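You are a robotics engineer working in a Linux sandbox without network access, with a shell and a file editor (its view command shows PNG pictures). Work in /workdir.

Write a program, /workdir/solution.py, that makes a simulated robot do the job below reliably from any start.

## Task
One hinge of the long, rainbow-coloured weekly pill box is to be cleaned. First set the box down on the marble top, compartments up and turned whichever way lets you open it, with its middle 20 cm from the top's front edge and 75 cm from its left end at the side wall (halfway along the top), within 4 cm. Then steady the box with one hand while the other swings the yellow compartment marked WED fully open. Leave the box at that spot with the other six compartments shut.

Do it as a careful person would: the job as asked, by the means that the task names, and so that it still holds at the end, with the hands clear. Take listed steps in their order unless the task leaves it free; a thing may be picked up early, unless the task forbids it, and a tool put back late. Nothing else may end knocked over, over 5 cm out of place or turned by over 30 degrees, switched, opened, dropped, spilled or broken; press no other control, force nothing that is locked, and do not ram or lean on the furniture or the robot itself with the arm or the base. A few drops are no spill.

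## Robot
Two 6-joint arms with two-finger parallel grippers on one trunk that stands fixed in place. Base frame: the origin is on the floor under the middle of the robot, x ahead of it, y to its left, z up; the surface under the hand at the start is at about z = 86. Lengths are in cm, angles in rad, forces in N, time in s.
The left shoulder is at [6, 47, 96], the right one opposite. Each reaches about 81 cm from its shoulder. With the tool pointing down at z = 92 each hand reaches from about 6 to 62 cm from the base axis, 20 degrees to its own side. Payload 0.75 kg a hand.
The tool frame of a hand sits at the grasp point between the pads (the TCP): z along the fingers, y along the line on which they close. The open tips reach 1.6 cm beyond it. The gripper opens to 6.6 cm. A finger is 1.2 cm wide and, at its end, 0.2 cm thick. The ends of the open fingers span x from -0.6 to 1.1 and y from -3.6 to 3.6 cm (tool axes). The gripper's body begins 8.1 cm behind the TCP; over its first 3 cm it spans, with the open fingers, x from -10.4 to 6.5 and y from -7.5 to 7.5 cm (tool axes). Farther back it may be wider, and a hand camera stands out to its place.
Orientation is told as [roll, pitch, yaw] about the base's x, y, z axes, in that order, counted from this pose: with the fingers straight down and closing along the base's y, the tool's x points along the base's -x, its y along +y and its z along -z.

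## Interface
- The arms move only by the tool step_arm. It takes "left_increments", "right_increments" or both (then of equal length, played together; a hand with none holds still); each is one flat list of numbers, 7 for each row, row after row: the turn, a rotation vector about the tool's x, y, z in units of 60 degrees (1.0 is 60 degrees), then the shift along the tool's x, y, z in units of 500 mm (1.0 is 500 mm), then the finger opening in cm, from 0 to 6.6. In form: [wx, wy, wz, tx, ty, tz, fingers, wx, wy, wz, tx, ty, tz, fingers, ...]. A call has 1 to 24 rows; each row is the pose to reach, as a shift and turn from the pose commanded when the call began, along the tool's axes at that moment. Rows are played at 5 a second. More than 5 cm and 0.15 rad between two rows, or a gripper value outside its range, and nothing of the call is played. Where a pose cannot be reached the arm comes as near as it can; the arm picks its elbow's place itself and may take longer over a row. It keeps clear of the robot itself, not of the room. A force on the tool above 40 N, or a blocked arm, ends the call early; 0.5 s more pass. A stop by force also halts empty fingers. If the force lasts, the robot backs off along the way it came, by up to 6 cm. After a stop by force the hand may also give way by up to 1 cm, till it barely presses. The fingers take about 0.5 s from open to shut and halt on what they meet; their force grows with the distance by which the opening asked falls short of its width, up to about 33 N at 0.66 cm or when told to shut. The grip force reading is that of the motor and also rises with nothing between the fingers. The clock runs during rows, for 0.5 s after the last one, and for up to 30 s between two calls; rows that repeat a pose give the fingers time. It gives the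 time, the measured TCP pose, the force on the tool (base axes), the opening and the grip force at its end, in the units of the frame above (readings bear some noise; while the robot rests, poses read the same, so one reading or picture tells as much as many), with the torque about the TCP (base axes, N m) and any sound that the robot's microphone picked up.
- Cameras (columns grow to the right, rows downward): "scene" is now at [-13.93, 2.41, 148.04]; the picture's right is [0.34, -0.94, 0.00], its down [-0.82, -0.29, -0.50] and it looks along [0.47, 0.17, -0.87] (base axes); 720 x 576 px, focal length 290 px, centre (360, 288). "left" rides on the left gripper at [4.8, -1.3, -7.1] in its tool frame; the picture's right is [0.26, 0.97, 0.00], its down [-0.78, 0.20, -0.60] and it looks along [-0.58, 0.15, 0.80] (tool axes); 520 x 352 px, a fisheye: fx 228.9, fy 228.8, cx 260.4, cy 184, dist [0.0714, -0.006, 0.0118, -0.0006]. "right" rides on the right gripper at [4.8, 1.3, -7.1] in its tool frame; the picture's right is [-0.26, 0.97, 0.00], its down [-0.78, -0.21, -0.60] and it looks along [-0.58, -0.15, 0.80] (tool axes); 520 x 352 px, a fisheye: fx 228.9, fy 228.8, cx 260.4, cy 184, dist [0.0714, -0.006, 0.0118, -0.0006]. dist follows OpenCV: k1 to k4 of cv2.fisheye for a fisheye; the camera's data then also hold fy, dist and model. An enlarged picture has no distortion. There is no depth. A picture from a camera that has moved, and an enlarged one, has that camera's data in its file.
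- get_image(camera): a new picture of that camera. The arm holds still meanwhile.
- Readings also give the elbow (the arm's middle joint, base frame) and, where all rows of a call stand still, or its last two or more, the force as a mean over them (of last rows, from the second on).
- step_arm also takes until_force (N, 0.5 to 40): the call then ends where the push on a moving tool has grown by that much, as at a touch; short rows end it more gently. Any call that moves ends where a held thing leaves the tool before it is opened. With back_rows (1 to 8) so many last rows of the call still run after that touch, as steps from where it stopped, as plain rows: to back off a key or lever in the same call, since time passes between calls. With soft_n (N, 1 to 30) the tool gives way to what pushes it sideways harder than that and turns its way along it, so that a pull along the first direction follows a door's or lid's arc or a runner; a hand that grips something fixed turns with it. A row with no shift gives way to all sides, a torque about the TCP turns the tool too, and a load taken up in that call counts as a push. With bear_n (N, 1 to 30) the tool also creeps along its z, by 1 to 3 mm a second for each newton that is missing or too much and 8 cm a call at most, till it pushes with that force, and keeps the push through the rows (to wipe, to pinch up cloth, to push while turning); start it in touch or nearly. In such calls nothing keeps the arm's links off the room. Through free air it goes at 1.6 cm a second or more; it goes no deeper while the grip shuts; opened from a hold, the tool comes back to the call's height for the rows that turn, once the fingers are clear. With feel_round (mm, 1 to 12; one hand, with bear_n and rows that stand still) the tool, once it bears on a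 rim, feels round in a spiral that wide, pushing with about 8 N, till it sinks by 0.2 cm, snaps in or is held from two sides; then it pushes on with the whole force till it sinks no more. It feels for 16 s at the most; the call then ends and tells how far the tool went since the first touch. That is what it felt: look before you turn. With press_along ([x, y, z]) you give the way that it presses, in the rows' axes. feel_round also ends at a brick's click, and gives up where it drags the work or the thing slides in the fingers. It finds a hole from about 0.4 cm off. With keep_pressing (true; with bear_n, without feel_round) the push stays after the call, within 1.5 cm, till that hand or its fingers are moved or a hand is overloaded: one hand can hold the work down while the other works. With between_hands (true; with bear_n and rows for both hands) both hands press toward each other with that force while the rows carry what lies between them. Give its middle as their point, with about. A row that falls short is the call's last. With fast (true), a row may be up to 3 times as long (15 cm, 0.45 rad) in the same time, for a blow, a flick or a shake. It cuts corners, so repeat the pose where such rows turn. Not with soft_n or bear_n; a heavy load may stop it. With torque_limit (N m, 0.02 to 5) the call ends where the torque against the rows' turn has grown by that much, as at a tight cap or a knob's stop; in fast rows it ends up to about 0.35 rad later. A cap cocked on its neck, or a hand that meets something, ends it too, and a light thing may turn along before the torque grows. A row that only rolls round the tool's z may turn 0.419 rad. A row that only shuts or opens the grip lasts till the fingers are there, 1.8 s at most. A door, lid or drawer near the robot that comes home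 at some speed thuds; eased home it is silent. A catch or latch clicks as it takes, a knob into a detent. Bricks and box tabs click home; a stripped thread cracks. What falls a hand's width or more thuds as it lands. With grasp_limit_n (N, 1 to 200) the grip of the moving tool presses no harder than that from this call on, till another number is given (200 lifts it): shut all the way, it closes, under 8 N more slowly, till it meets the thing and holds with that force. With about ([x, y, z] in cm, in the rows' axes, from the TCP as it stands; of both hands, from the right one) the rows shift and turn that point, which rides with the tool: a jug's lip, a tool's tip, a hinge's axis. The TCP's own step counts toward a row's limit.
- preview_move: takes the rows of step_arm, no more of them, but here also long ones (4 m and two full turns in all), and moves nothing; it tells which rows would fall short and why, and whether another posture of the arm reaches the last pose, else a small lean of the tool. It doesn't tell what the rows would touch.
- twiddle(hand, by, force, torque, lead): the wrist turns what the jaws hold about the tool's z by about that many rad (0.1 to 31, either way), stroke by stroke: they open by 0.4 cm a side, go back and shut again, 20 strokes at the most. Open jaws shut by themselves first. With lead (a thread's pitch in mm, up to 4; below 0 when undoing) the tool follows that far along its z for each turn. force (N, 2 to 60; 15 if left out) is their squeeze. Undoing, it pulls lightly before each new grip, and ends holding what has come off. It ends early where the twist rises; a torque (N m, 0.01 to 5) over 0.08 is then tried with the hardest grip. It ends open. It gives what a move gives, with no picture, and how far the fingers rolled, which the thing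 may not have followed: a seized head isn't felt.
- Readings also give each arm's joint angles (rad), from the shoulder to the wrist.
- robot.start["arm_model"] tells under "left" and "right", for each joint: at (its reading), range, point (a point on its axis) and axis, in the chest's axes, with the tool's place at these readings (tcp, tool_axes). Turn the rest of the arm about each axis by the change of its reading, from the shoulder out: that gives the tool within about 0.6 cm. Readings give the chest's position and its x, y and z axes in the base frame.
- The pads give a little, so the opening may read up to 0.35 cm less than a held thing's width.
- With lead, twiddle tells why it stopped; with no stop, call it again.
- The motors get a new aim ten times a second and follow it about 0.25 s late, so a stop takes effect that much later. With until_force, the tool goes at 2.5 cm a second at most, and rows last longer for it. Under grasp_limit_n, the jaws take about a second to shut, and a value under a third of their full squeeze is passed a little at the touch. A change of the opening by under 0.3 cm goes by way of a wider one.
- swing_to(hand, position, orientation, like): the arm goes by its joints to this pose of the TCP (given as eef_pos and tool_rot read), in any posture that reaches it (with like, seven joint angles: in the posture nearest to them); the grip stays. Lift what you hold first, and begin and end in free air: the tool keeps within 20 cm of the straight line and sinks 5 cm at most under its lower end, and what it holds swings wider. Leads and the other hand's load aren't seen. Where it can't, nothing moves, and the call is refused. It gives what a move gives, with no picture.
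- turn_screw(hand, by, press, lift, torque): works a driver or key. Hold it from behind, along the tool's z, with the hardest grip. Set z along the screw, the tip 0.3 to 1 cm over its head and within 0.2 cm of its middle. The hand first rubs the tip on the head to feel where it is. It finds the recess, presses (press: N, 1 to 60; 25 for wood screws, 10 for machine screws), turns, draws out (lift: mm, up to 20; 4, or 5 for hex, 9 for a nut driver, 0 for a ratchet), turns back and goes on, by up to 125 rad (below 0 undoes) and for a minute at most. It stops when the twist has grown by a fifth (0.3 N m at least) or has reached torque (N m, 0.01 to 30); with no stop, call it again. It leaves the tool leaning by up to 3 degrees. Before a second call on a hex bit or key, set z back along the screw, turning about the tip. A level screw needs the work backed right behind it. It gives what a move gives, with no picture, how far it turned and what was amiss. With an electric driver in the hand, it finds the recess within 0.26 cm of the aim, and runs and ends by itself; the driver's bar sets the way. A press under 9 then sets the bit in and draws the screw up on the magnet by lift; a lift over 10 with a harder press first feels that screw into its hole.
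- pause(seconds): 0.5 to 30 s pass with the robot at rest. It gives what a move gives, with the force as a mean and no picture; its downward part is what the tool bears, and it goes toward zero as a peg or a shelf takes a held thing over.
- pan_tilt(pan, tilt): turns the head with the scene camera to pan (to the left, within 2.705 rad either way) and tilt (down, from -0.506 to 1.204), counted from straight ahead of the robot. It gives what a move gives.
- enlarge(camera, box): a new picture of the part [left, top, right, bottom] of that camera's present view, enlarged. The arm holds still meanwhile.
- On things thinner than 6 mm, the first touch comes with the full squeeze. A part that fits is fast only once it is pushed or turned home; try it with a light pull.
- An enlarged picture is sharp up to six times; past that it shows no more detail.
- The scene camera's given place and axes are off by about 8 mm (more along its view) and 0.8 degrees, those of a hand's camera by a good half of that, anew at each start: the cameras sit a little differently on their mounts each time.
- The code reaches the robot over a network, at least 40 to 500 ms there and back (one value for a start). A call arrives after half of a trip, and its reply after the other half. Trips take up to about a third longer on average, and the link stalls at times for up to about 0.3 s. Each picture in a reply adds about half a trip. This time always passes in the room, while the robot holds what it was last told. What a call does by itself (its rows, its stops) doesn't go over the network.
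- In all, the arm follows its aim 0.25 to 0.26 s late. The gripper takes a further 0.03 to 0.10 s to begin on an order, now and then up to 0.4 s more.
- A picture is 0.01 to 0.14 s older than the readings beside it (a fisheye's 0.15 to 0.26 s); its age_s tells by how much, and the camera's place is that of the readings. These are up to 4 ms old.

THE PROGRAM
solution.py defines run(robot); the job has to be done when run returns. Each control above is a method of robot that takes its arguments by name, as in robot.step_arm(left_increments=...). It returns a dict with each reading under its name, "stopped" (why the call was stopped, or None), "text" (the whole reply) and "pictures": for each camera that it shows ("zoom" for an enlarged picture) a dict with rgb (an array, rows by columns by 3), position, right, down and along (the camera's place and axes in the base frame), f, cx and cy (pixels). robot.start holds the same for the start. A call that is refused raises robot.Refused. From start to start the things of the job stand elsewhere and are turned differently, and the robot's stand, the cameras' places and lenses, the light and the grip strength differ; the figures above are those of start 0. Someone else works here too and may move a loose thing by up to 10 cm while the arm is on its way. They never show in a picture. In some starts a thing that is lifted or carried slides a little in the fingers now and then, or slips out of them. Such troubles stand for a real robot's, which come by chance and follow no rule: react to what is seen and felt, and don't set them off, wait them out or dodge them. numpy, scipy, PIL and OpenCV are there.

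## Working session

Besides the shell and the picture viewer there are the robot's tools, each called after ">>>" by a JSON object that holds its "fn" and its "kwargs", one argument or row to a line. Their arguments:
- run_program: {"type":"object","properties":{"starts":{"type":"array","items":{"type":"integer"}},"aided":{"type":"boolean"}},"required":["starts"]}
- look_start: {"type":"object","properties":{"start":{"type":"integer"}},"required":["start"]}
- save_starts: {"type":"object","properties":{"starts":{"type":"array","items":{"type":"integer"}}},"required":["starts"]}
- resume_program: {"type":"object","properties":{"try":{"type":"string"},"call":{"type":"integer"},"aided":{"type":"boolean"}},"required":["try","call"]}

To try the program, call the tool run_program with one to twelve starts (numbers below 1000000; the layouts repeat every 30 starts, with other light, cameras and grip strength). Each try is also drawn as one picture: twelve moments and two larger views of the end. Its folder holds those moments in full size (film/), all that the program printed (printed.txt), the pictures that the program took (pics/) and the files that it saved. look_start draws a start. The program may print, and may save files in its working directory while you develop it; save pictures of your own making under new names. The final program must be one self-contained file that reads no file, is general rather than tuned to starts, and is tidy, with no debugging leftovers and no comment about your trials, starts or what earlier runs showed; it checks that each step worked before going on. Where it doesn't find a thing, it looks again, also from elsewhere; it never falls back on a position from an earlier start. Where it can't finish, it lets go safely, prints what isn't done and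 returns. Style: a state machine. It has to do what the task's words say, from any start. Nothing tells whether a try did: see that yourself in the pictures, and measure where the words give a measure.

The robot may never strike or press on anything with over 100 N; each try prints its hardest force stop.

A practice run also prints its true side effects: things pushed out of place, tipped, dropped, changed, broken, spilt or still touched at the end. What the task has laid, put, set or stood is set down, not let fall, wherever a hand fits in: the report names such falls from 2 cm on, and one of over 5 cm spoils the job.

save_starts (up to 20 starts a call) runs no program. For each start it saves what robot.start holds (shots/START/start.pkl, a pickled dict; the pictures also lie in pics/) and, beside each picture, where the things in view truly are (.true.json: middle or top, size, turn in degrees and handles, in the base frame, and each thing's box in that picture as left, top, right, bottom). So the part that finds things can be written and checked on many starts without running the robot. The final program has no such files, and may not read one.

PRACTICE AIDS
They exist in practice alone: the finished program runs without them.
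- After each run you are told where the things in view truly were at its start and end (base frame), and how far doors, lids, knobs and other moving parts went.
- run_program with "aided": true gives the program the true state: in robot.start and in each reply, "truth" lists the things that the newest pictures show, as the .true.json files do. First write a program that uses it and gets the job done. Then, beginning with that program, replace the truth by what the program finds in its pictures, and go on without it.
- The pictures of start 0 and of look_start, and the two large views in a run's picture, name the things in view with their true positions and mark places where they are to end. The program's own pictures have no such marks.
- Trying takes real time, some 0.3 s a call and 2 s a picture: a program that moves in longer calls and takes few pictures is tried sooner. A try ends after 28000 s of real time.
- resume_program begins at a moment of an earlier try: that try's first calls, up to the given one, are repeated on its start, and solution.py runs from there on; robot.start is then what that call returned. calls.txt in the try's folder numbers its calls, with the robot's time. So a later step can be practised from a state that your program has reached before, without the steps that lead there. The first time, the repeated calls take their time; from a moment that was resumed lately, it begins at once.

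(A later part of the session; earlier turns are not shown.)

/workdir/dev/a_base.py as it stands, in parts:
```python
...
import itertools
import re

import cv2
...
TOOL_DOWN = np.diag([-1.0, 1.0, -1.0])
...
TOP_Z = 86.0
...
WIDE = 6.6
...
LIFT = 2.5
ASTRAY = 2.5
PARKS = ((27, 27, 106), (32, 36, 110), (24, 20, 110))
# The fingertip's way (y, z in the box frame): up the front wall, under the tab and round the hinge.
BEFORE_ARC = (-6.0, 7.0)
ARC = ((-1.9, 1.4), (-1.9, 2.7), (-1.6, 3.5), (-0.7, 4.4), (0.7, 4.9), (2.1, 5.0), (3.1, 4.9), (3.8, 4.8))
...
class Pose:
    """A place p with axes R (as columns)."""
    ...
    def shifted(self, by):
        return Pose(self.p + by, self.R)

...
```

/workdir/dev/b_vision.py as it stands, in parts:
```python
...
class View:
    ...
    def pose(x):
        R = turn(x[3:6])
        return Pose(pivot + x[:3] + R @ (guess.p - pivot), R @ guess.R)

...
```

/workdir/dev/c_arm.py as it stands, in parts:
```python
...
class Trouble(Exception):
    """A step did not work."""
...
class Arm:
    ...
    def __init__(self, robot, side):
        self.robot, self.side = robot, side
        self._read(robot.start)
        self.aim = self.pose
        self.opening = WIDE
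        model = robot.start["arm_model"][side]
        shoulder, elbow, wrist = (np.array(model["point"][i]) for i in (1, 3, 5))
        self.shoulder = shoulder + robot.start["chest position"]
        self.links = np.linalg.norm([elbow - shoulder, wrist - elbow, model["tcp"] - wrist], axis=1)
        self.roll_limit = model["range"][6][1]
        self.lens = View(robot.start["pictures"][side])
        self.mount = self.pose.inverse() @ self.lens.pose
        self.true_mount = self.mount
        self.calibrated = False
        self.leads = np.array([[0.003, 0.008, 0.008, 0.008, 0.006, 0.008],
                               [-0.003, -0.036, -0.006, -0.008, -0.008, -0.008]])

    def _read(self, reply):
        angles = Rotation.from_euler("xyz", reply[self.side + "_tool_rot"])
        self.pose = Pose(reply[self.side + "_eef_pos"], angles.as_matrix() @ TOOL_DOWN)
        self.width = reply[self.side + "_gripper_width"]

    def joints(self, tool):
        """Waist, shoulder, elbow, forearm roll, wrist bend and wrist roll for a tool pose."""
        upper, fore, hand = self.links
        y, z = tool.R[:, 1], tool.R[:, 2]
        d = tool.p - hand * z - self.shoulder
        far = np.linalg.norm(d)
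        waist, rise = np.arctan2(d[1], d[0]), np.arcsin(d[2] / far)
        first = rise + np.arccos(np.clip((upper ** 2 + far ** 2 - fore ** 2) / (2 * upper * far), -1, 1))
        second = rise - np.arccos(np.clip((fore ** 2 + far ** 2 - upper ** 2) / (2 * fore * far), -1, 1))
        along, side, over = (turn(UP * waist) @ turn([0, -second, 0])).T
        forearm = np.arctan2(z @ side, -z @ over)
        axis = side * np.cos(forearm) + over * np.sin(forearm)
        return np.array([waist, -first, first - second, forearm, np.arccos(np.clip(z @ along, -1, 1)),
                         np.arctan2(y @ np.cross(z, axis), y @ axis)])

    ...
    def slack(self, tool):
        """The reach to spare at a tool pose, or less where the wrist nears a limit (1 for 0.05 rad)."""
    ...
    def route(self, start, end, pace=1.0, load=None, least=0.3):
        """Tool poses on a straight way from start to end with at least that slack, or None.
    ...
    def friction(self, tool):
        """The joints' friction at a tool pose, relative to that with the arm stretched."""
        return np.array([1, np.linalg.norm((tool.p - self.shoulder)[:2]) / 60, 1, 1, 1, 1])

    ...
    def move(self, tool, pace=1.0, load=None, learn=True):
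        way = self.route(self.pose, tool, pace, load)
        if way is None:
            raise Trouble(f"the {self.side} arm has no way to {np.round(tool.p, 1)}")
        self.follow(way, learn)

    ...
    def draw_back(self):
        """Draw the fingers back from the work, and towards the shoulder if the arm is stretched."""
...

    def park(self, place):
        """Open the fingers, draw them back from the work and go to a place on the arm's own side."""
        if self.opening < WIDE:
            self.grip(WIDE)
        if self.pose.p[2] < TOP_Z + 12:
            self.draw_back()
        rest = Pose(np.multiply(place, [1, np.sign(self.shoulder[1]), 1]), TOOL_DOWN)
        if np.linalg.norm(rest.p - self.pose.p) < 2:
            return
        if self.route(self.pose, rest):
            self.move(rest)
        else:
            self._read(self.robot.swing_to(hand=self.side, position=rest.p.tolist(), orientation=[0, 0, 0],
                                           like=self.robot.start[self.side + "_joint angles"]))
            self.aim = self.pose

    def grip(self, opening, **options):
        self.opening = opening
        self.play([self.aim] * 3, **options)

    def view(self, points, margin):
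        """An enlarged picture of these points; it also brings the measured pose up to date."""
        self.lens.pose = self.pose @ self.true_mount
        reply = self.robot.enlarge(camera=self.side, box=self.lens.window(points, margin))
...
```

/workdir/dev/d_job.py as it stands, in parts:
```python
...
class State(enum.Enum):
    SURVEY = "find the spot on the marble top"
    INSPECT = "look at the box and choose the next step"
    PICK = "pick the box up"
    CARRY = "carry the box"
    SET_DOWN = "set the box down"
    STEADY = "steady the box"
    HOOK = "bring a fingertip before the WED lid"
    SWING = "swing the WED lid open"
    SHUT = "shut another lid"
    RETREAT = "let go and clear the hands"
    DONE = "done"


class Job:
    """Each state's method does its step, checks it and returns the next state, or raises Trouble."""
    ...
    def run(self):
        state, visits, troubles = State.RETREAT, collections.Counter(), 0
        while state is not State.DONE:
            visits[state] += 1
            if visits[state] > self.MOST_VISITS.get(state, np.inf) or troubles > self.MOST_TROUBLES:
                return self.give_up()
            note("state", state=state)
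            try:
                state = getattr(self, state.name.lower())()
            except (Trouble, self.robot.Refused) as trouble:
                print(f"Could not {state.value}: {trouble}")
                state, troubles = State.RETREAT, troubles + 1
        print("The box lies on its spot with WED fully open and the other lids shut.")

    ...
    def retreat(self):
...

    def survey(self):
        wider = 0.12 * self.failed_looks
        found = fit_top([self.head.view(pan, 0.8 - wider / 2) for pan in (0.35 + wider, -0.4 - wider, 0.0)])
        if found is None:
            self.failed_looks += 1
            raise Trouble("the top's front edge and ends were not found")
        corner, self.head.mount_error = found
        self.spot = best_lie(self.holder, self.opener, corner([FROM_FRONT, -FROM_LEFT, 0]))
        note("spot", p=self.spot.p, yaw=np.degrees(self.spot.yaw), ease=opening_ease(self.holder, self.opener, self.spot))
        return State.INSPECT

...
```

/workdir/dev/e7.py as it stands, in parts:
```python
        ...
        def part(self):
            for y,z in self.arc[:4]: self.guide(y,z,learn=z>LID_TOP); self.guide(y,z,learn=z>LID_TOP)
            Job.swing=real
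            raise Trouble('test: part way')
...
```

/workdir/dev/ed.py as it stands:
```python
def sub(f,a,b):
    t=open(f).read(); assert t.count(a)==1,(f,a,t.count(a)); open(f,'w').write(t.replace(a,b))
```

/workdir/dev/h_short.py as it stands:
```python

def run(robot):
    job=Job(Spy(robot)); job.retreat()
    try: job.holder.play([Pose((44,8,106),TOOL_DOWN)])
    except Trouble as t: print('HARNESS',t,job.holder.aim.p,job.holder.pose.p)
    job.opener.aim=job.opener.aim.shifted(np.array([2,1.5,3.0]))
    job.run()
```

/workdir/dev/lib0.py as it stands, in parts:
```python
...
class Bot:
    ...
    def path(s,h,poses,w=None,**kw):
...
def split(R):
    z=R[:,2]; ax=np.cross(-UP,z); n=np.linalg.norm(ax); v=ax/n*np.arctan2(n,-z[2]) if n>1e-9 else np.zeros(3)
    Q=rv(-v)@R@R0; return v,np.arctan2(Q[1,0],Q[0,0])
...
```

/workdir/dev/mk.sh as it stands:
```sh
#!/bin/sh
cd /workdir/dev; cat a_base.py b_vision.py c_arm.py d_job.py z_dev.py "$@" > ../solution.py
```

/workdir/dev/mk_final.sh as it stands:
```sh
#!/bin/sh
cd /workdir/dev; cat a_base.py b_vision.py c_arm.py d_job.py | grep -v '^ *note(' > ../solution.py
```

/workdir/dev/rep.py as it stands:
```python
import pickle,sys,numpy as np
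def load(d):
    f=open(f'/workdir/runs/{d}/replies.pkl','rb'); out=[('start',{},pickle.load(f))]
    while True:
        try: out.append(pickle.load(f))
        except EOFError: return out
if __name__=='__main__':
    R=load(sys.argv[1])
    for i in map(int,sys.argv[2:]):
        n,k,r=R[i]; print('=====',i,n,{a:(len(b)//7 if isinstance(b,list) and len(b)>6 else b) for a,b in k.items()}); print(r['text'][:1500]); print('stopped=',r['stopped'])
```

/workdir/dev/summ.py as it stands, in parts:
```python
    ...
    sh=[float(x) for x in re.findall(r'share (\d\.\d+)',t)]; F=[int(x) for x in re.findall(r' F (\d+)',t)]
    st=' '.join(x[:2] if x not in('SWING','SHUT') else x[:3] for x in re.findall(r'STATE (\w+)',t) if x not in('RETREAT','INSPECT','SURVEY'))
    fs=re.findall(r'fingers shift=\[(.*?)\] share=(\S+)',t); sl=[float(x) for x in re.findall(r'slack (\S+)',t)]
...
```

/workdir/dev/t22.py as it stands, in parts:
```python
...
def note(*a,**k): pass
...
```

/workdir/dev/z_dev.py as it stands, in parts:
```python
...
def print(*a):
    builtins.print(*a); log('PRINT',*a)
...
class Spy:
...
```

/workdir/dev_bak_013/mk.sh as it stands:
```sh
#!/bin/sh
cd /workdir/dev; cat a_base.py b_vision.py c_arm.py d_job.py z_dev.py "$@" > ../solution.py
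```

```bash
cd /workdir/dev; cat > t23.py <<'E'
import glob,re,numpy as np
L=[];names=[]
for p in glob.glob('../runs/01[2-9]*/log.txt')+glob.glob('../runs/024*/log.txt'):
    for m in re.findall(r'leads=(\[\[.*\]\])',open(p).read()): L.append(eval(m)); names.append(p)
L=np.array(L); print(L.shape,len(set(names)))
for q in (0,0.5,5,50,95,99.5,100): print(q,np.percentile(L[:,0],q,axis=0).round(),np.percentile(L[:,1],q,axis=0).round())
E
python t23.py; sed -n '/def play/,/def move/p' c_arm.py
```

```text
(1309, 2, 6) 31
0 [ -7.  -8. -10. -26. -12. -20.] [ -8. -50. -23. -32. -18. -26.]
0.5 [ -4.  -7.  -6. -21.  -7. -13.] [ -6. -46. -17. -26. -16. -24.]
5 [ -3.   1.  -1. -10.  -4.  -7.] [ -5. -40. -14. -16. -14. -10.]
50 [2. 8. 6. 2. 3. 5.] [ -2. -31.  -6.  -5.  -7.  -3.]
95 [ 5. 17. 12. 11.  9. 17.] [  1. -18.   2.   7.  -1.  10.]
99.5 [ 7. 21. 20. 22. 15. 28.] [  4. -10.   6.  14.   3.  16.]
100 [11. 26. 22. 25. 15. 30.] [ 4. -5. 11. 22. 11. 19.]
    def play(self, aims, **options):
        """Command these poses in turn."""
        even, last = [], self.aim
        for aim in aims:
            step = last.inverse() @ aim
            spin = turn_vector(step.R)
            count = int(max(np.linalg.norm(step.p) / 4.8, np.linalg.norm(spin) / 0.145)) + 1
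            even += [last @ Pose(step.p * k / count, turn(spin * k / count)) for k in range(1, count + 1)]
            last = aim
        for first in range(0, len(even), 24):
            part = even[first:first + 24]
            rows = []
            for aim in part:
                step = self.aim.inverse() @ aim
                rows += [*turn_vector(step.R) / (np.pi / 3), *step.p / 50, self.opening]
            reply = self.robot.step_arm(**{self.side + "_increments": [float(v) for v in rows]}, **options)
            self._read(reply)
            self.aim = part[-1]
            note("play", arm=self, reply=reply)
            if reply["stopped"]:
                self.aim = self.pose
                raise Trouble(f"the {self.side} arm was stopped: {reply['stopped']}")
            if short := re.search(r"out of reach.*?row (\d+)", reply["text"]):
                self.aim = part[int(short[1]) - 1]
                raise Trouble(f"the {self.side} arm fell short")

    def friction(self, tool):
        """The joints' friction at a tool pose, relative to that with the arm stretched."""
        return np.array([1, np.linalg.norm((tool.p - self.shoulder)[:2]) / 60, 1, 1, 1, 1])

    def follow(self, way, learn):
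        """Take the measured pose along these poses.

        Friction makes each joint trail its command, so the command leads it by
        what that joint last trailed by when it turned the same way.
        """
        last = self.joints(self.pose)
        lead = self.joints(self.aim) - last
        run, aims = np.zeros(6), []
        for tool in way:
            joints = self.joints(tool)
            step = joints - last
            moving = np.abs(step) > 0.001
            run = np.where(moving & (run * step < 0), step, run + step * moving)
            lead = np.where(moving, np.where(step > 0, *self.leads) * self.friction(tool), lead)
            if not aims:
                aims.append(self.tool(last + lead))
            aims.append(self.tool(joints + lead))
            last = joints
        self.play(aims + aims[-1:])
        if learn and np.linalg.norm(self.pose.p - way[-1].p) > ASTRAY:
            self.aim = self.tool(self.joints(self.pose) + lead)
            raise Trouble(f"the {self.side} arm did not get to {np.round(way[-1].p, 1)}")
        trail = np.clip((self.joints(self.aim) - self.joints(self.pose)) / self.friction(self.pose), -0.06, 0.06)
        for leads, sign in zip(self.leads, (1, -1)):
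            fresh = learn & (run * sign > 0.004)
            leads[fresh] += 0.7 * (trail - leads)[fresh]
        note("follow", err=self.pose.p - way[-1].p, leads=(self.leads * 1000).round().astype(int).tolist())

    def move(self, tool, pace=1.0, load=None, learn=True):
```

```bash
cd /workdir/dev; cat > h_swing.py <<'E'

def run(robot):
    job=Job(Spy(robot)); job.retreat(); a=job.holder; R=job.robot
    def probe(tag):
        out=[]
        for d in ((30,0,0),(0,45,0),(0,0,45)):
            s=a.aim.R.T@np.array(d,float)/50
            t=R.preview_move(right_increments=[0,0,0,*map(float,s*1.6),6.6])['text']
            m=re.search(r'short by (\S+) cm',t); pred=-a.slack(a.aim.shifted(np.array(d)*1.6))
            out.append((m and m[1],round(float(pred),2)))
        print(tag,'aim',a.aim.p,'pose',a.pose.p,out)
    probe('exact')
    for place in ((27,-27,106),(27,-27,106),(30,-22,110)):
        rest=Pose(place,TOOL_DOWN)
        r=R.swing_to(hand='right',position=list(map(float,place)),orientation=[0,0,0],like=robot.start['right_joint angles']); a._read(r)
        print(r['time'],[l for l in r['text'].split('\n') if not re.match('(time|left_|right_|chest|head)',l)])
        a.aim=rest; probe('asked'); a.aim=a.pose; probe('measured')
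E
sh mk.sh h_swing.py
```

```text
(no output)
```

>>> {"fn": "run_program", "kwargs": {
  "starts": [2563],
  "aided": true
}}

```text
start 2563: the program ran to its end; ended at 12 s after 28 calls; force stops 0; side effects: none; picture: runs/026_start2563/film.png
truly, at the start (base frame, cm): pill box middle [40.4, 2.3, 87.1], turned -12.0 degrees; marble top top [58.5, -10.0, 86.0], turned -90.0 degrees; flip middle [37.8, 2.8, 88.4], turned to -0.0 degrees (shut 0.0, open 125.0); flip middle [32.8, 3.9, 88.4], turned to -0.0 degrees (shut 0.0, open 125.0); flip middle [35.3, 3.3, 88.4], turned to -0.0 degrees (shut 0.0, open 125.0); flip middle [40.4, 2.2, 88.4], turned to -0.0 degrees (shut 0.0, open 125.0); flip middle [42.9, 1.7, 88.4], turned to -0.0 degrees (shut 0.0, open 125.0); flip middle [45.5, 1.1, 88.4], turned to -0.0 degrees (shut 0.0, open 125.0); flip middle [48.0, 0.5, 88.4], turned to -0.0 degrees (shut 0.0, open 125.0); squeegee middle [62.0, 10.0, 87.2], turned -90.0 degrees; sponge middle [57.0, -32.0, 87.6]; top left drawer middle [47.6, 42.5, 69.3], slid to -0.0 (shut 0.0, open 42.0); microfibre cloth middle [66.1, 45.9, 86.3]; plastic cup middle [59.0, -45.0, 91.0], turned -90.0 degrees
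truly, at the end (base frame, cm): pill box middle [40.4, 2.3, 87.1], turned -12.0 degrees; marble top top [58.5, -10.0, 86.0], turned -90.0 degrees; flip middle [37.8, 2.8, 88.4], turned to -0.0 degrees (shut 0.0, open 125.0); flip middle [32.8, 3.9, 88.4], turned to -0.0 degrees (shut 0.0, open 125.0); flip middle [35.3, 3.3, 88.4], turned to -0.0 degrees (shut 0.0, open 125.0); flip middle [40.4, 2.2, 88.4], turned to -0.0 degrees (shut 0.0, open 125.0); flip middle [42.9, 1.7, 88.4], turned to -0.0 degrees (shut 0.0, open 125.0); flip middle [45.5, 1.1, 88.4], turned to -0.0 degrees (shut 0.0, open 125.0); flip middle [48.0, 0.5, 88.4], turned to -0.0 degrees (shut 0.0, open 125.0); sponge middle [57.0, -32.0, 87.6]; plastic cup middle [59.0, -45.0, 91.0], turned -90.0 degrees; top left drawer middle [47.6, 42.5, 69.3], slid to -0.0 (shut 0.0, open 42.0)
truly, parts that move: flip turns from 0 (shut) to 125 (open) degrees: -0 at the start, -0 to -0 on the way, -0 at the end; flip turns from 0 (shut) to 125 (open) degrees: -0 at the start, -0 to -0 on the way, -0 at the end; flip turns from 0 (shut) to 125 (open) degrees: -0 at the start, -0 to -0 on the way, -0 at the end; flip turns from 0 (shut) to 125 (open) degrees: -0 at the start, -0 to -0 on the way, -0 at the end; flip turns from 0 (shut) to 125 (open) degrees: -0 at the start, -0 to -0 on the way, -0 at the end; flip turns from 0 (shut) to 125 (open) degrees: -0 at the start, -0 to -0 on the way, -0 at the end; flip turns from 0 (shut) to 125 (open) degrees: -0 at the start, -0 to -0 on the way, -0 at the end; top left drawer slides from 0 (shut) to 420 (open) mm: -0 at the start, -0 to -0 on the way, -0 at the end
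exact aim [ 26.95 -27.21 106.26] pose [ 27.1  -27.07 106.02] [('20.0', 16.97), ('43.3', 38.06), ('53.9', 45.54)]
7.3 []
asked aim [ 27. -27. 106.] pose [ 27.04 -27.1  105.86] [('20.2', 17.26), ('43.8', 38.44), ('54.1', 45.43)]
measured aim [ 27.04 -27.1  105.86] pose [ 27.04 -27.1  105.86] [('20.2', 17.21), ('43.8', 38.29), ('54.1', 45.28)]
9.0 []
asked aim [ 27. -27. 106.] pose [ 27.03 -27.1  105.84] [('20.3', 17.26), ('43.8', 38.44), ('54.1', 45.43)]
measured aim [ 27.03 -27.1  105.84] pose [ 27.03 -27.1  105.84] [('20.3', 17.2), ('43.8', 38.29), ('54.1', 45.26)]
11.0 []
asked aim [ 30. -22. 110.] pose [ 29.94 -22.25 109.48] [('28.4', 22.87), ('53.0', 44.97), ('59.6', 50.91)]
measured aim [ 29.94 -22.25 109.48] pose [ 29.94 -22.25 109.48] [('28.6', 22.71), ('53.0', 44.72), ('59.5', 50.41)]
```

```bash
cd /workdir; cp dev/final_v2.py solution.py; python dev/rep.py 026_start2563 5 | tail -5 | cut -c1-400
```

```text
===== 5 preview_move {'right_increments': 1}
right hand would fall short: row 1 (row 1: the arm is stretched; short by 20.0 cm and 0.0 rad; no clear posture reaches the last pose from here)
stopped= None
```

```bash
cd /workdir/dev; cat > e22.py <<'E'
from ed import sub
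A,C,D='a_base.py','c_arm.py','d_job.py'
sub(A,"import re\n","")
sub(A,"ASTRAY = 2.5\n","""ASTRAY = 2.5
# By how much a command must at first lead each joint that turns forwards, and backwards.
LEADS = ((0.003, 0.008, 0.008, 0.008, 0.006, 0.008), (-0.003, -0.036, -0.006, -0.008, -0.008, -0.008))
""")
sub(C,'''        self.leads = np.array([[0.003, 0.008, 0.008, 0.008, 0.006, 0.008],
                               [-0.003, -0.036, -0.006, -0.008, -0.008, -0.008]])
''','''        self.leads = np.array(LEADS)
''')
sub(C,'''            if reply["stopped"]:
                self.aim = self.pose
                raise Trouble(f"the {self.side} arm was stopped: {reply['stopped']}")
            if short := re.search(r"out of reach.*?row (\\d+)", reply["text"]):
                self.aim = part[int(short[1]) - 1]
                raise Trouble(f"the {self.side} arm fell short")
''','''            self._check(reply)
''')
sub(C,'''    def joints(self, tool):
''','''    def _check(self, reply):
        if reply["stopped"] or "out of reach" in reply["text"]:
            self.aim = self.pose
            raise Trouble(f"the {self.side} arm: {reply['stopped'] or 'out of reach'}")

    def joints(self, tool):
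''')
t=open(C).read(); i=t.index("    def park(self, place):"); j=t.index("    def grip(self")
t=t[:i]+'''    def park(self, place):
        """Open the fingers, draw them back from the work and go to a place on the arm's own side."""
        if self.opening < WIDE:
            self.grip(WIDE)
        if self.pose.p[2] < TOP_Z + 12:
            self.draw_back()
        self.rest = Pose(np.multiply(place, [1, np.sign(self.shoulder[1]), 1]), TOOL_DOWN)
        if np.linalg.norm(self.rest.p - self.pose.p) < 2:
            return
        if self.route(self.pose, self.rest):
            self.move(self.rest)
        else:
            self.home()

    def home(self):
        """Go to the rest pose by the joints, so that the commanded pose is known again."""
        reply = self.robot.swing_to(hand=self.side, position=self.rest.p.tolist(), orientation=[0, 0, 0],
                                    like=self.robot.start[self.side + "_joint angles"])
        self._read(reply)
        self.aim, self.leads = self.rest, np.array(LEADS)
        self._check(reply)

'''+t[j:]
open(C,'w').write(t)
sub(C,"        self.aim = self.pose\n        self.opening = WIDE\n","        self.aim = self.rest = self.pose\n        self.opening = WIDE\n")
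sub(D,'''    DONE = "done"
''','''    RECOVER = "clear the hands and start afresh"
    DONE = "done"
''')
sub(D,"state, troubles = State.RETREAT, troubles + 1","state, troubles = State.RECOVER, troubles + 1")
sub(D,'''    def survey(self):
''','''    def recover(self):
        following = self.retreat()
        for arm in self.arms:
            arm.home()
        return following

    def survey(self):
''')
E
python e22.py; sh mk.sh h_short.py; python -c "import ast;ast.parse(open('../solution.py').read())"; sed -i "s/not in('RETREAT','INSPECT','SURVEY')/not in('RETREAT','INSPECT','SURVEY')/" summ.py
```

```text
(no output)
```

>>> {"fn": "run_program", "kwargs": {
  "starts": [2563],
  "aided": true
}}

```text
start 2563: the program ran to its end; ended at 193 s after 101 calls; force stops 0; side effects: none; picture: runs/027_start2563/film.png
truly, at the start (base frame, cm): pill box middle [40.4, 2.3, 87.1], turned -12.0 degrees; marble top top [58.5, -10.0, 86.0], turned -90.0 degrees; flip middle [37.8, 2.8, 88.4], turned to -0.0 degrees (shut 0.0, open 125.0); flip middle [32.8, 3.9, 88.4], turned to -0.0 degrees (shut 0.0, open 125.0); flip middle [35.3, 3.3, 88.4], turned to -0.0 degrees (shut 0.0, open 125.0); flip middle [40.4, 2.2, 88.4], turned to -0.0 degrees (shut 0.0, open 125.0); flip middle [42.9, 1.7, 88.4], turned to -0.0 degrees (shut 0.0, open 125.0); flip middle [45.5, 1.1, 88.4], turned to -0.0 degrees (shut 0.0, open 125.0); flip middle [48.0, 0.5, 88.4], turned to -0.0 degrees (shut 0.0, open 125.0); squeegee middle [62.0, 10.0, 87.2], turned -90.0 degrees; sponge middle [57.0, -32.0, 87.6]; top left drawer middle [47.6, 42.5, 69.3], slid to -0.0 (shut 0.0, open 42.0); microfibre cloth middle [66.1, 45.9, 86.3]; plastic cup middle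 [59.0, -45.0, 91.0], turned -90.0 degrees
truly, at the end (base frame, cm): pill box middle [42.4, -10.2, 87.1], turned -162.0 degrees; marble top top [58.5, -10.0, 86.0], turned -90.0 degrees; flip middle [45.9, -12.6, 90.1], turned to 125.0 degrees (shut 0.0, open 125.0); flip middle [34.9, -12.5, 88.4], turned to -0.0 degrees (shut 0.0, open 125.0); flip middle [37.4, -11.7, 88.4], turned to -0.0 degrees (shut 0.0, open 125.0); flip middle [39.9, -10.9, 88.4], turned to -0.0 degrees (shut 0.0, open 125.0); flip middle [42.4, -10.1, 88.4], turned to -0.0 degrees (shut 0.0, open 125.0); flip middle [47.3, -8.5, 88.4], turned to -0.0 degrees (shut 0.0, open 125.0); flip middle [49.8, -7.7, 88.4], turned to -0.0 degrees (shut 0.0, open 125.0); sponge middle [57.0, -32.0, 87.6]; plastic cup middle [59.0, -45.0, 91.0], turned -90.0 degrees; top left drawer middle [47.6, 42.5, 69.3], slid to -0.0 (shut 0.0, open 42.0)
truly, parts that move: flip turns from 0 (shut) to 125 (open) degrees: -0 at the start, -0 to -0 on the way, -0 at the end; flip turns from 0 (shut) to 125 (open) degrees: -0 at the start, -0 to -0 on the way, -0 at the end; flip turns from 0 (shut) to 125 (open) degrees: -0 at the start, -0 to -0 on the way, -0 at the end; flip turns from 0 (shut) to 125 (open) degrees: -0 at the start, -0 to -0 on the way, -0 at the end; flip turns from 0 (shut) to 125 (open) degrees: -0 at the start, -0 to -0 on the way, -0 at the end; flip turns from 0 (shut) to 125 (open) degrees: -0 at the start, -0 to -0 on the way, -0 at the end; flip turns from 0 (shut) to 125 (open) degrees: -0 at the start, -0 to -0 on the way, -0 at the end; top left drawer slides from 0 (shut) to 420 (open) mm: -0 at the start, -0 to -0 on the way, -0 at the end
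HARNESS the right arm: out of reach [ 37.74  -5.06 106.38] [ 37.74  -5.06 106.38]
Could not pick the box up: the left arm did not get to [39.1  1.7 94.4]
The box lies on its spot with WED fully open and the other lids shut.
```

```bash
cd /workdir; sh dev/mk_final.sh; grep "follow\|PRINT\|STATE" runs/027_start2563/log.txt | cut -c1-130 | head -30
```

```text
  [2] follow err=[-0.09  0.07  0.05] leads=[[3, 8, 6, 8, 6, 8], [-2, -29, -6, -8, -8, -1]]
  [4] follow err=[ 0.11 -0.1   0.01] leads=[[3, 8, 6, 8, 6, 8], [3, -32, -6, -8, -5, 3]]
PRINT HARNESS the right arm: out of reach [ 37.74  -5.06 106.38] [ 37.74  -5.06 106.38]
STATE RETREAT
  [6] follow err=[-0.13  0.35 -0.27] leads=[[3, 8, 3, 8, 6, 8], [-3, -38, -6, -8, 2, -3]]
STATE SURVEY
STATE INSPECT
STATE PICK
PRINT Could not pick the box up: the left arm did not get to [39.1  1.7 94.4]
STATE RECOVER
  [17] follow err=[ 0.06  0.04 -0.42] leads=[[3, 8, 6, 8, 13, 9], [-2, -31, -13, -8, -8, -1]]
  [18] follow err=[-0.46 -0.02 -0.24] leads=[[0, 8, -6, 8, 18, 8], [-2, -17, -13, 8, -8, -1]]
STATE INSPECT
STATE PICK
  [24] follow err=[-0.06  0.27 -0.96] leads=[[3, -2, 8, 8, 4, 8], [-4, -36, -11, -8, -8, -8]]
  [26] follow err=[-0.18  0.11 -1.  ] leads=[[3, -2, 6, 8, 4, 8], [-4, -49, -11, -4, -9, -7]]
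  [28] follow err=[ 0.02  0.14 -0.26] leads=[[3, -2, 6, 7, 4, 8], [-4, -54, -9, -4, -9, -7]]
  [30] follow err=[-0.03  0.17 -0.28] leads=[[4, -5, 3, 7, 4, 8], [-4, -54, -9, -4, -10, -7]]
  [33] follow err=[-0.08  0.15 -0.28] leads=[[4, -5, 3, 7, 1, 8], [-4, -57, -10, -4, -10, -7]]
STATE CARRY
  [35] follow err=[-0.14  0.06 -0.32] leads=[[4, -7, 3, 7, 3, 8], [-2, -57, -14, -6, -10, -7]]
STATE SET_DOWN
  [37] follow err=[-0.1  -0.13  0.28] leads=[[4, -7, 3, 7, 3, 8], [-2, -57, -14, -6, -10, -7]]
STATE RETREAT
  [40] follow err=[-0.01 -0.05  0.33] leads=[[4, -7, 3, 7, 5, 8], [-3, -52, -16, -6, -10, -7]]
  [41] follow err=[-0.22 -0.04 -0.14] leads=[[7, -7, 0, 7, 5, 8], [-3, -51, -16, -4, -10, -7]]
STATE INSPECT
STATE PICK
  [46] follow err=[-0.15 -0.25 -0.97] leads=[[2, -1, 8, 8, 7, 8], [-3, -36, -15, -8, -8, -6]]
  [48] follow err=[-0.06 -0.02 -0.37] leads=[[3, -4, 3, 4, 7, 5], [-3, -36, -15, -8, -3, -6]]
```

```bash
cd /workdir; python - <<'E'
import sys; sys.path.insert(0,'dev'); from rep import load
R=load('027_start2563')
for i,(n,k,r) in enumerate(R):
    if n=='swing_to' or i in(17,18): print(i,n,k.get('hand'),k.get('position'),r['left_eef_pos'],r['left_tool_rot'],r['right_eef_pos'],r['right_tool_rot'],r['stopped'])
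E
```

```text
17 step_arm None None [35.81, 0.71, 96.74] [0.021, -0.267, -0.241] [26.77, -26.81, 105.78] [0.005, 0.002, 0.0] None
18 step_arm None None [26.54, 26.98, 105.76] [-0.016, 0.016, 0.002] [26.76, -26.81, 105.81] [0.007, 0.0, 0.0] None
19 swing_to left [27.0, 27.0, 106.0] [26.83, 27.2, 105.61] [0.003, 0.009, 0.002] [26.76, -26.82, 105.81] [0.007, 0.0, 0.0] None
20 swing_to right [27.0, -27.0, 106.0] [26.88, 27.18, 105.58] [0.005, 0.009, 0.0] [26.73, -27.01, 105.76] [-0.004, 0.007, -0.002] None
```

```bash
cd /workdir/dev; python - <<'E'
from ed import sub
sub('c_arm.py',"self.aim, self.leads = self.rest, np.array(LEADS)","self.aim, self.leads = self.pose, np.array(LEADS)")
E
sh mk.sh h_short.py
```

```text
(no output)
```

>>> {"fn": "run_program", "kwargs": {
  "starts": [2563],
  "aided": true
}}

```text
start 2563: the program ran to its end; ended at 188 s after 99 calls; force stops 0; side effects: none; picture: runs/028_start2563/film.png
truly, at the start (base frame, cm): pill box middle [40.4, 2.3, 87.1], turned -12.0 degrees; marble top top [58.5, -10.0, 86.0], turned -90.0 degrees; flip middle [37.8, 2.8, 88.4], turned to -0.0 degrees (shut 0.0, open 125.0); flip middle [32.8, 3.9, 88.4], turned to -0.0 degrees (shut 0.0, open 125.0); flip middle [35.3, 3.3, 88.4], turned to -0.0 degrees (shut 0.0, open 125.0); flip middle [40.4, 2.2, 88.4], turned to -0.0 degrees (shut 0.0, open 125.0); flip middle [42.9, 1.7, 88.4], turned to -0.0 degrees (shut 0.0, open 125.0); flip middle [45.5, 1.1, 88.4], turned to -0.0 degrees (shut 0.0, open 125.0); flip middle [48.0, 0.5, 88.4], turned to -0.0 degrees (shut 0.0, open 125.0); squeegee middle [62.0, 10.0, 87.2], turned -90.0 degrees; sponge middle [57.0, -32.0, 87.6]; top left drawer middle [47.6, 42.5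, 69.3], slid to -0.0 (shut 0.0, open 42.0); microfibre cloth middle [66.1, 45.9, 86.3]; plastic cup middle [59.0, -45.0, 91.0], turned -90.0 degrees
truly, at the end (base frame, cm): pill box middle [42.6, -10.0, 87.1], turned -162.0 degrees; marble top top [58.5, -10.0, 86.0], turned -90.0 degrees; flip middle [46.1, -12.5, 90.1], turned to 124.9 degrees (shut 0.0, open 125.0); flip middle [35.1, -12.3, 88.4], turned to -0.0 degrees (shut 0.0, open 125.0); flip middle [37.6, -11.5, 88.4], turned to -0.0 degrees (shut 0.0, open 125.0); flip middle [40.0, -10.7, 88.4], turned to -0.0 degrees (shut 0.0, open 125.0); flip middle [42.5, -9.9, 88.4], turned to -0.0 degrees (shut 0.0, open 125.0); flip middle [47.5, -8.3, 88.4], turned to -0.0 degrees (shut 0.0, open 125.0); flip middle [49.9, -7.5, 88.4], turned to -0.0 degrees (shut 0.0, open 125.0); sponge middle [57.0, -32.0, 87.6]; plastic cup middle [59.0, -45.0, 91.0], turned -90.0 degrees; top left drawer middle [47.6, 42.5, 69.3], slid to -0.0 (shut 0.0, open 42.0)
truly, parts that move: flip turns from 0 (shut) to 125 (open) degrees: -0 at the start, -0 to -0 on the way, -0 at the end; flip turns from 0 (shut) to 125 (open) degrees: -0 at the start, -0 to -0 on the way, -0 at the end; flip turns from 0 (shut) to 125 (open) degrees: -0 at the start, -0 to -0 on the way, -0 at the end; flip turns from 0 (shut) to 125 (open) degrees: -0 at the start, -0 to -0 on the way, -0 at the end; flip turns from 0 (shut) to 125 (open) degrees: -0 at the start, -0 to -0 on the way, -0 at the end; flip turns from 0 (shut) to 125 (open) degrees: -0 at the start, -0 to -0 on the way, -0 at the end; flip turns from 0 (shut) to 125 (open) degrees: -0 at the start, -0 to -0 on the way, -0 at the end; top left drawer slides from 0 (shut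) to 420 (open) mm: -0 at the start, -0 to -0 on the way, -0 at the end
HARNESS the right arm: out of reach [ 37.69  -5.06 106.42] [ 37.69  -5.06 106.42]
Could not pick the box up: the left arm did not get to [39.   1.7 94.4]
The box lies on its spot with WED fully open and the other lids shut.
```

```bash
cd /workdir; sh dev/mk_final.sh; grep "follow\|PRINT\|STATE" runs/028_start2563/log.txt | cut -c1-130 | sed -n 12,30p; python dev/rep.py 028_start2563 19 20 | grep "eef_pos\|tool_rot"
```

```text
  [18] follow err=[-0.33 -0.23 -0.16] leads=[[4, 8, -4, 8, 14, 14], [-4, -26, 0, 5, -8, -1]]
STATE INSPECT
STATE PICK
  [24] follow err=[ 0.22  0.12 -0.59] leads=[[3, -5, 8, 4, 0, 8], [-5, -36, 1, -8, -8, -8]]
  [26] follow err=[ 0.12 -0.03 -0.64] leads=[[1, -5, 15, 4, 0, 8], [-5, -49, 1, -6, -11, -7]]
  [28] follow err=[ 0.06  0.02 -0.09] leads=[[1, -11, 23, 4, 0, 8], [-5, -49, 1, -6, -20, -7]]
  [31] follow err=[-0.02  0.1  -0.33] leads=[[1, -11, 23, 4, -2, 2], [-5, -54, 0, -4, -20, -7]]
STATE CARRY
  [33] follow err=[-0.02  0.01  0.12] leads=[[1, -11, 23, 4, -6, 4], [-4, -54, 3, -5, -20, -7]]
STATE SET_DOWN
  [35] follow err=[-0.03 -0.13  0.35] leads=[[1, -11, 23, 4, -6, 4], [-4, -54, 3, -5, -20, -7]]
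STATE RETREAT
  [38] follow err=[ 0.08 -0.03  0.03] leads=[[1, -11, 23, 4, -7, 4], [-4, -55, 5, -5, -20, -7]]
  [39] follow err=[-0.05  0.01 -0.37] leads=[[1, -11, 16, 4, -1, 4], [-4, -58, 5, -4, -20, -7]]
STATE INSPECT
STATE PICK
  [44] follow err=[ 0.08 -0.09 -0.39] leads=[[4, -5, 8, 8, -5, 8], [-3, -36, 4, -8, -8, -1]]
  [46] follow err=[0.09 0.11 0.2 ] leads=[[4, -8, 19, 7, -5, 7], [-3, -36, 4, -8, -15, -1]]
  [48] follow err=[-0.08  0.11  0.09] leads=[[4, -10, 24, 7, -5, 7], [-3, -36, 4, -8, -19, -1]]
left_eef_pos: [26.78, 27.12, 105.68]
left_tool_rot: [0.002, 0.005, 0.0]
right_eef_pos: [26.88, -26.88, 105.62]
right_tool_rot: [0.007, -0.004, -0.003]
left_eef_pos: [26.8, 27.12, 105.68]
left_tool_rot: [0.003, 0.005, 0.0]
right_eef_pos: [26.76, -27.1, 105.61]
right_tool_rot: [-0.002, 0.005, -0.002]
```

```bash
cd /workdir/dev; python - <<'E'
from ed import sub
sub('c_arm.py',"self.friction(self.pose), -0.06, 0.06)","self.friction(self.pose), -0.08, 0.08)")
sub('c_arm.py',"Go to the rest pose by the joints, so that the commanded pose is known again.","Go to the rest pose by the joints, which brings the command and its record together again.")
E
sh mk_final.sh; cd ..; python - <<'E'
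t=open('/workdir/dev/c_arm.py').read()
if t.startswith('\n# ---'): open('/workdir/dev/c_arm.py','w').write('\n'+t)
E
sh dev/mk_final.sh; diff dev/final_v2.py solution.py | grep '^>' | cut -c3-; awk 'length>120' solution.py; grep -c "note(" solution.py; md5sum solution.py; cp solution.py dev/final_v3.py
```

```text
import functools
ASTRAY = 2.5
# By how much a command must at first lead each joint that turns forwards, and backwards.
LEADS = ((0.003, 0.008, 0.008, 0.008, 0.006, 0.008), (-0.003, -0.036, -0.006, -0.008, -0.008, -0.008))

        self.aim = self.rest = self.pose
        self.leads = np.array(LEADS)
    def _check(self, reply):
        if reply["stopped"] or "out of reach" in reply["text"]:
            self.aim = self.pose
            raise Trouble(f"the {self.side} arm: {reply['stopped'] or 'out of reach'}")

    def route(self, start, end, pace=1.0, load=None, least=0.3):
        """Tool poses on a straight way from start to end with at least that slack, or None.
            if np.abs(np.diff(rolls)).max() < 1.5 and all(self.slack(tool) > least for tool in way[1:]):
            self._check(reply)
        if learn and np.linalg.norm(self.pose.p - way[-1].p) > ASTRAY:
            self.aim = self.tool(self.joints(self.pose) + lead)
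            raise Trouble(f"the {self.side} arm did not get to {np.round(way[-1].p, 1)}")
        trail = np.clip((self.joints(self.aim) - self.joints(self.pose)) / self.friction(self.pose), -0.08, 0.08)
    def draw_back(self):
        """Draw the fingers back from the work, and towards the shoulder if the arm is stretched."""
        inward = (self.shoulder - self.pose.p) / np.linalg.norm(self.shoulder - self.pose.p)
        backs = [self.pose.shifted(by * inward - HOVER * self.pose.R[:, 2]) for by in (0, 1, 2, 3)]
        back = next((back for back in backs if self.slack(back) > 1.5), backs[-1])
        if way := self.route(self.pose, back, 0.5):
            self.follow(way, True)
        else:
            self.play([back])

            self.draw_back()
        self.rest = Pose(np.multiply(place, [1, np.sign(self.shoulder[1]), 1]), TOOL_DOWN)
        if np.linalg.norm(self.rest.p - self.pose.p) < 2:
        if self.route(self.pose, self.rest):
            self.move(self.rest)
            self.home()

    def home(self):
        """Go to the rest pose by the joints, which brings the command and its record together again."""
        reply = self.robot.swing_to(hand=self.side, position=self.rest.p.tolist(), orientation=[0, 0, 0],
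                                    like=self.robot.start[self.side + "_joint angles"])
        self._read(reply)
        self.aim, self.leads = self.pose, np.array(LEADS)
        self._check(reply)
@functools.lru_cache(None)
def carrying_grasps(open_lids, tries):
    """The grasps that stay clear of these lids, each with a cost that grows with its failed tries."""
            tool = grasp(x, np.radians(tilt), flip)
            grasps.append((tool, 0.3 * abs(x) + (tilt / 22) ** 2 + 0.6 * tries[tool]))
            roll = abs(arm.joints(target @ tool)[5] - arm.joints(box @ tool)[5])
            carries.append(Carry(cost + 0.6 * max(6 - slack, 0) + 0.3 * roll, arm, tool, target))
        if carry.arm.route(start, end, load=carry.grasp.inverse(), least=least - 0.7):
                options.append((first.cost + second.cost, first))
    RECOVER = "clear the hands and start afresh"
        self.tries = collections.Counter()  # of each grasp since the box was last set down
                state, troubles = State.RECOVER, troubles + 1
    def recover(self):
        following = self.retreat()
        for arm in self.arms:
            arm.home()
        return following

        self.plan = next_carry(self.arms, carrying_grasps(self.open_lids(), self.tries), self.box, self.spot)
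        self.tries[self.plan.grasp] += 1
        self.target = self.target.shifted(UP * self.clearance())
        self.tries.clear()
        """Bring down what is still in the fingers and ease off; whether the top stopped it."""
            if (pressing := arm.pose.p[2] - goal.p[2] - 0.2) > 0:
                arm.play([arm.aim.shifted(UP * pressing)])
0
38bc413a5517fa072b39cd67c9504d20  solution.py
```

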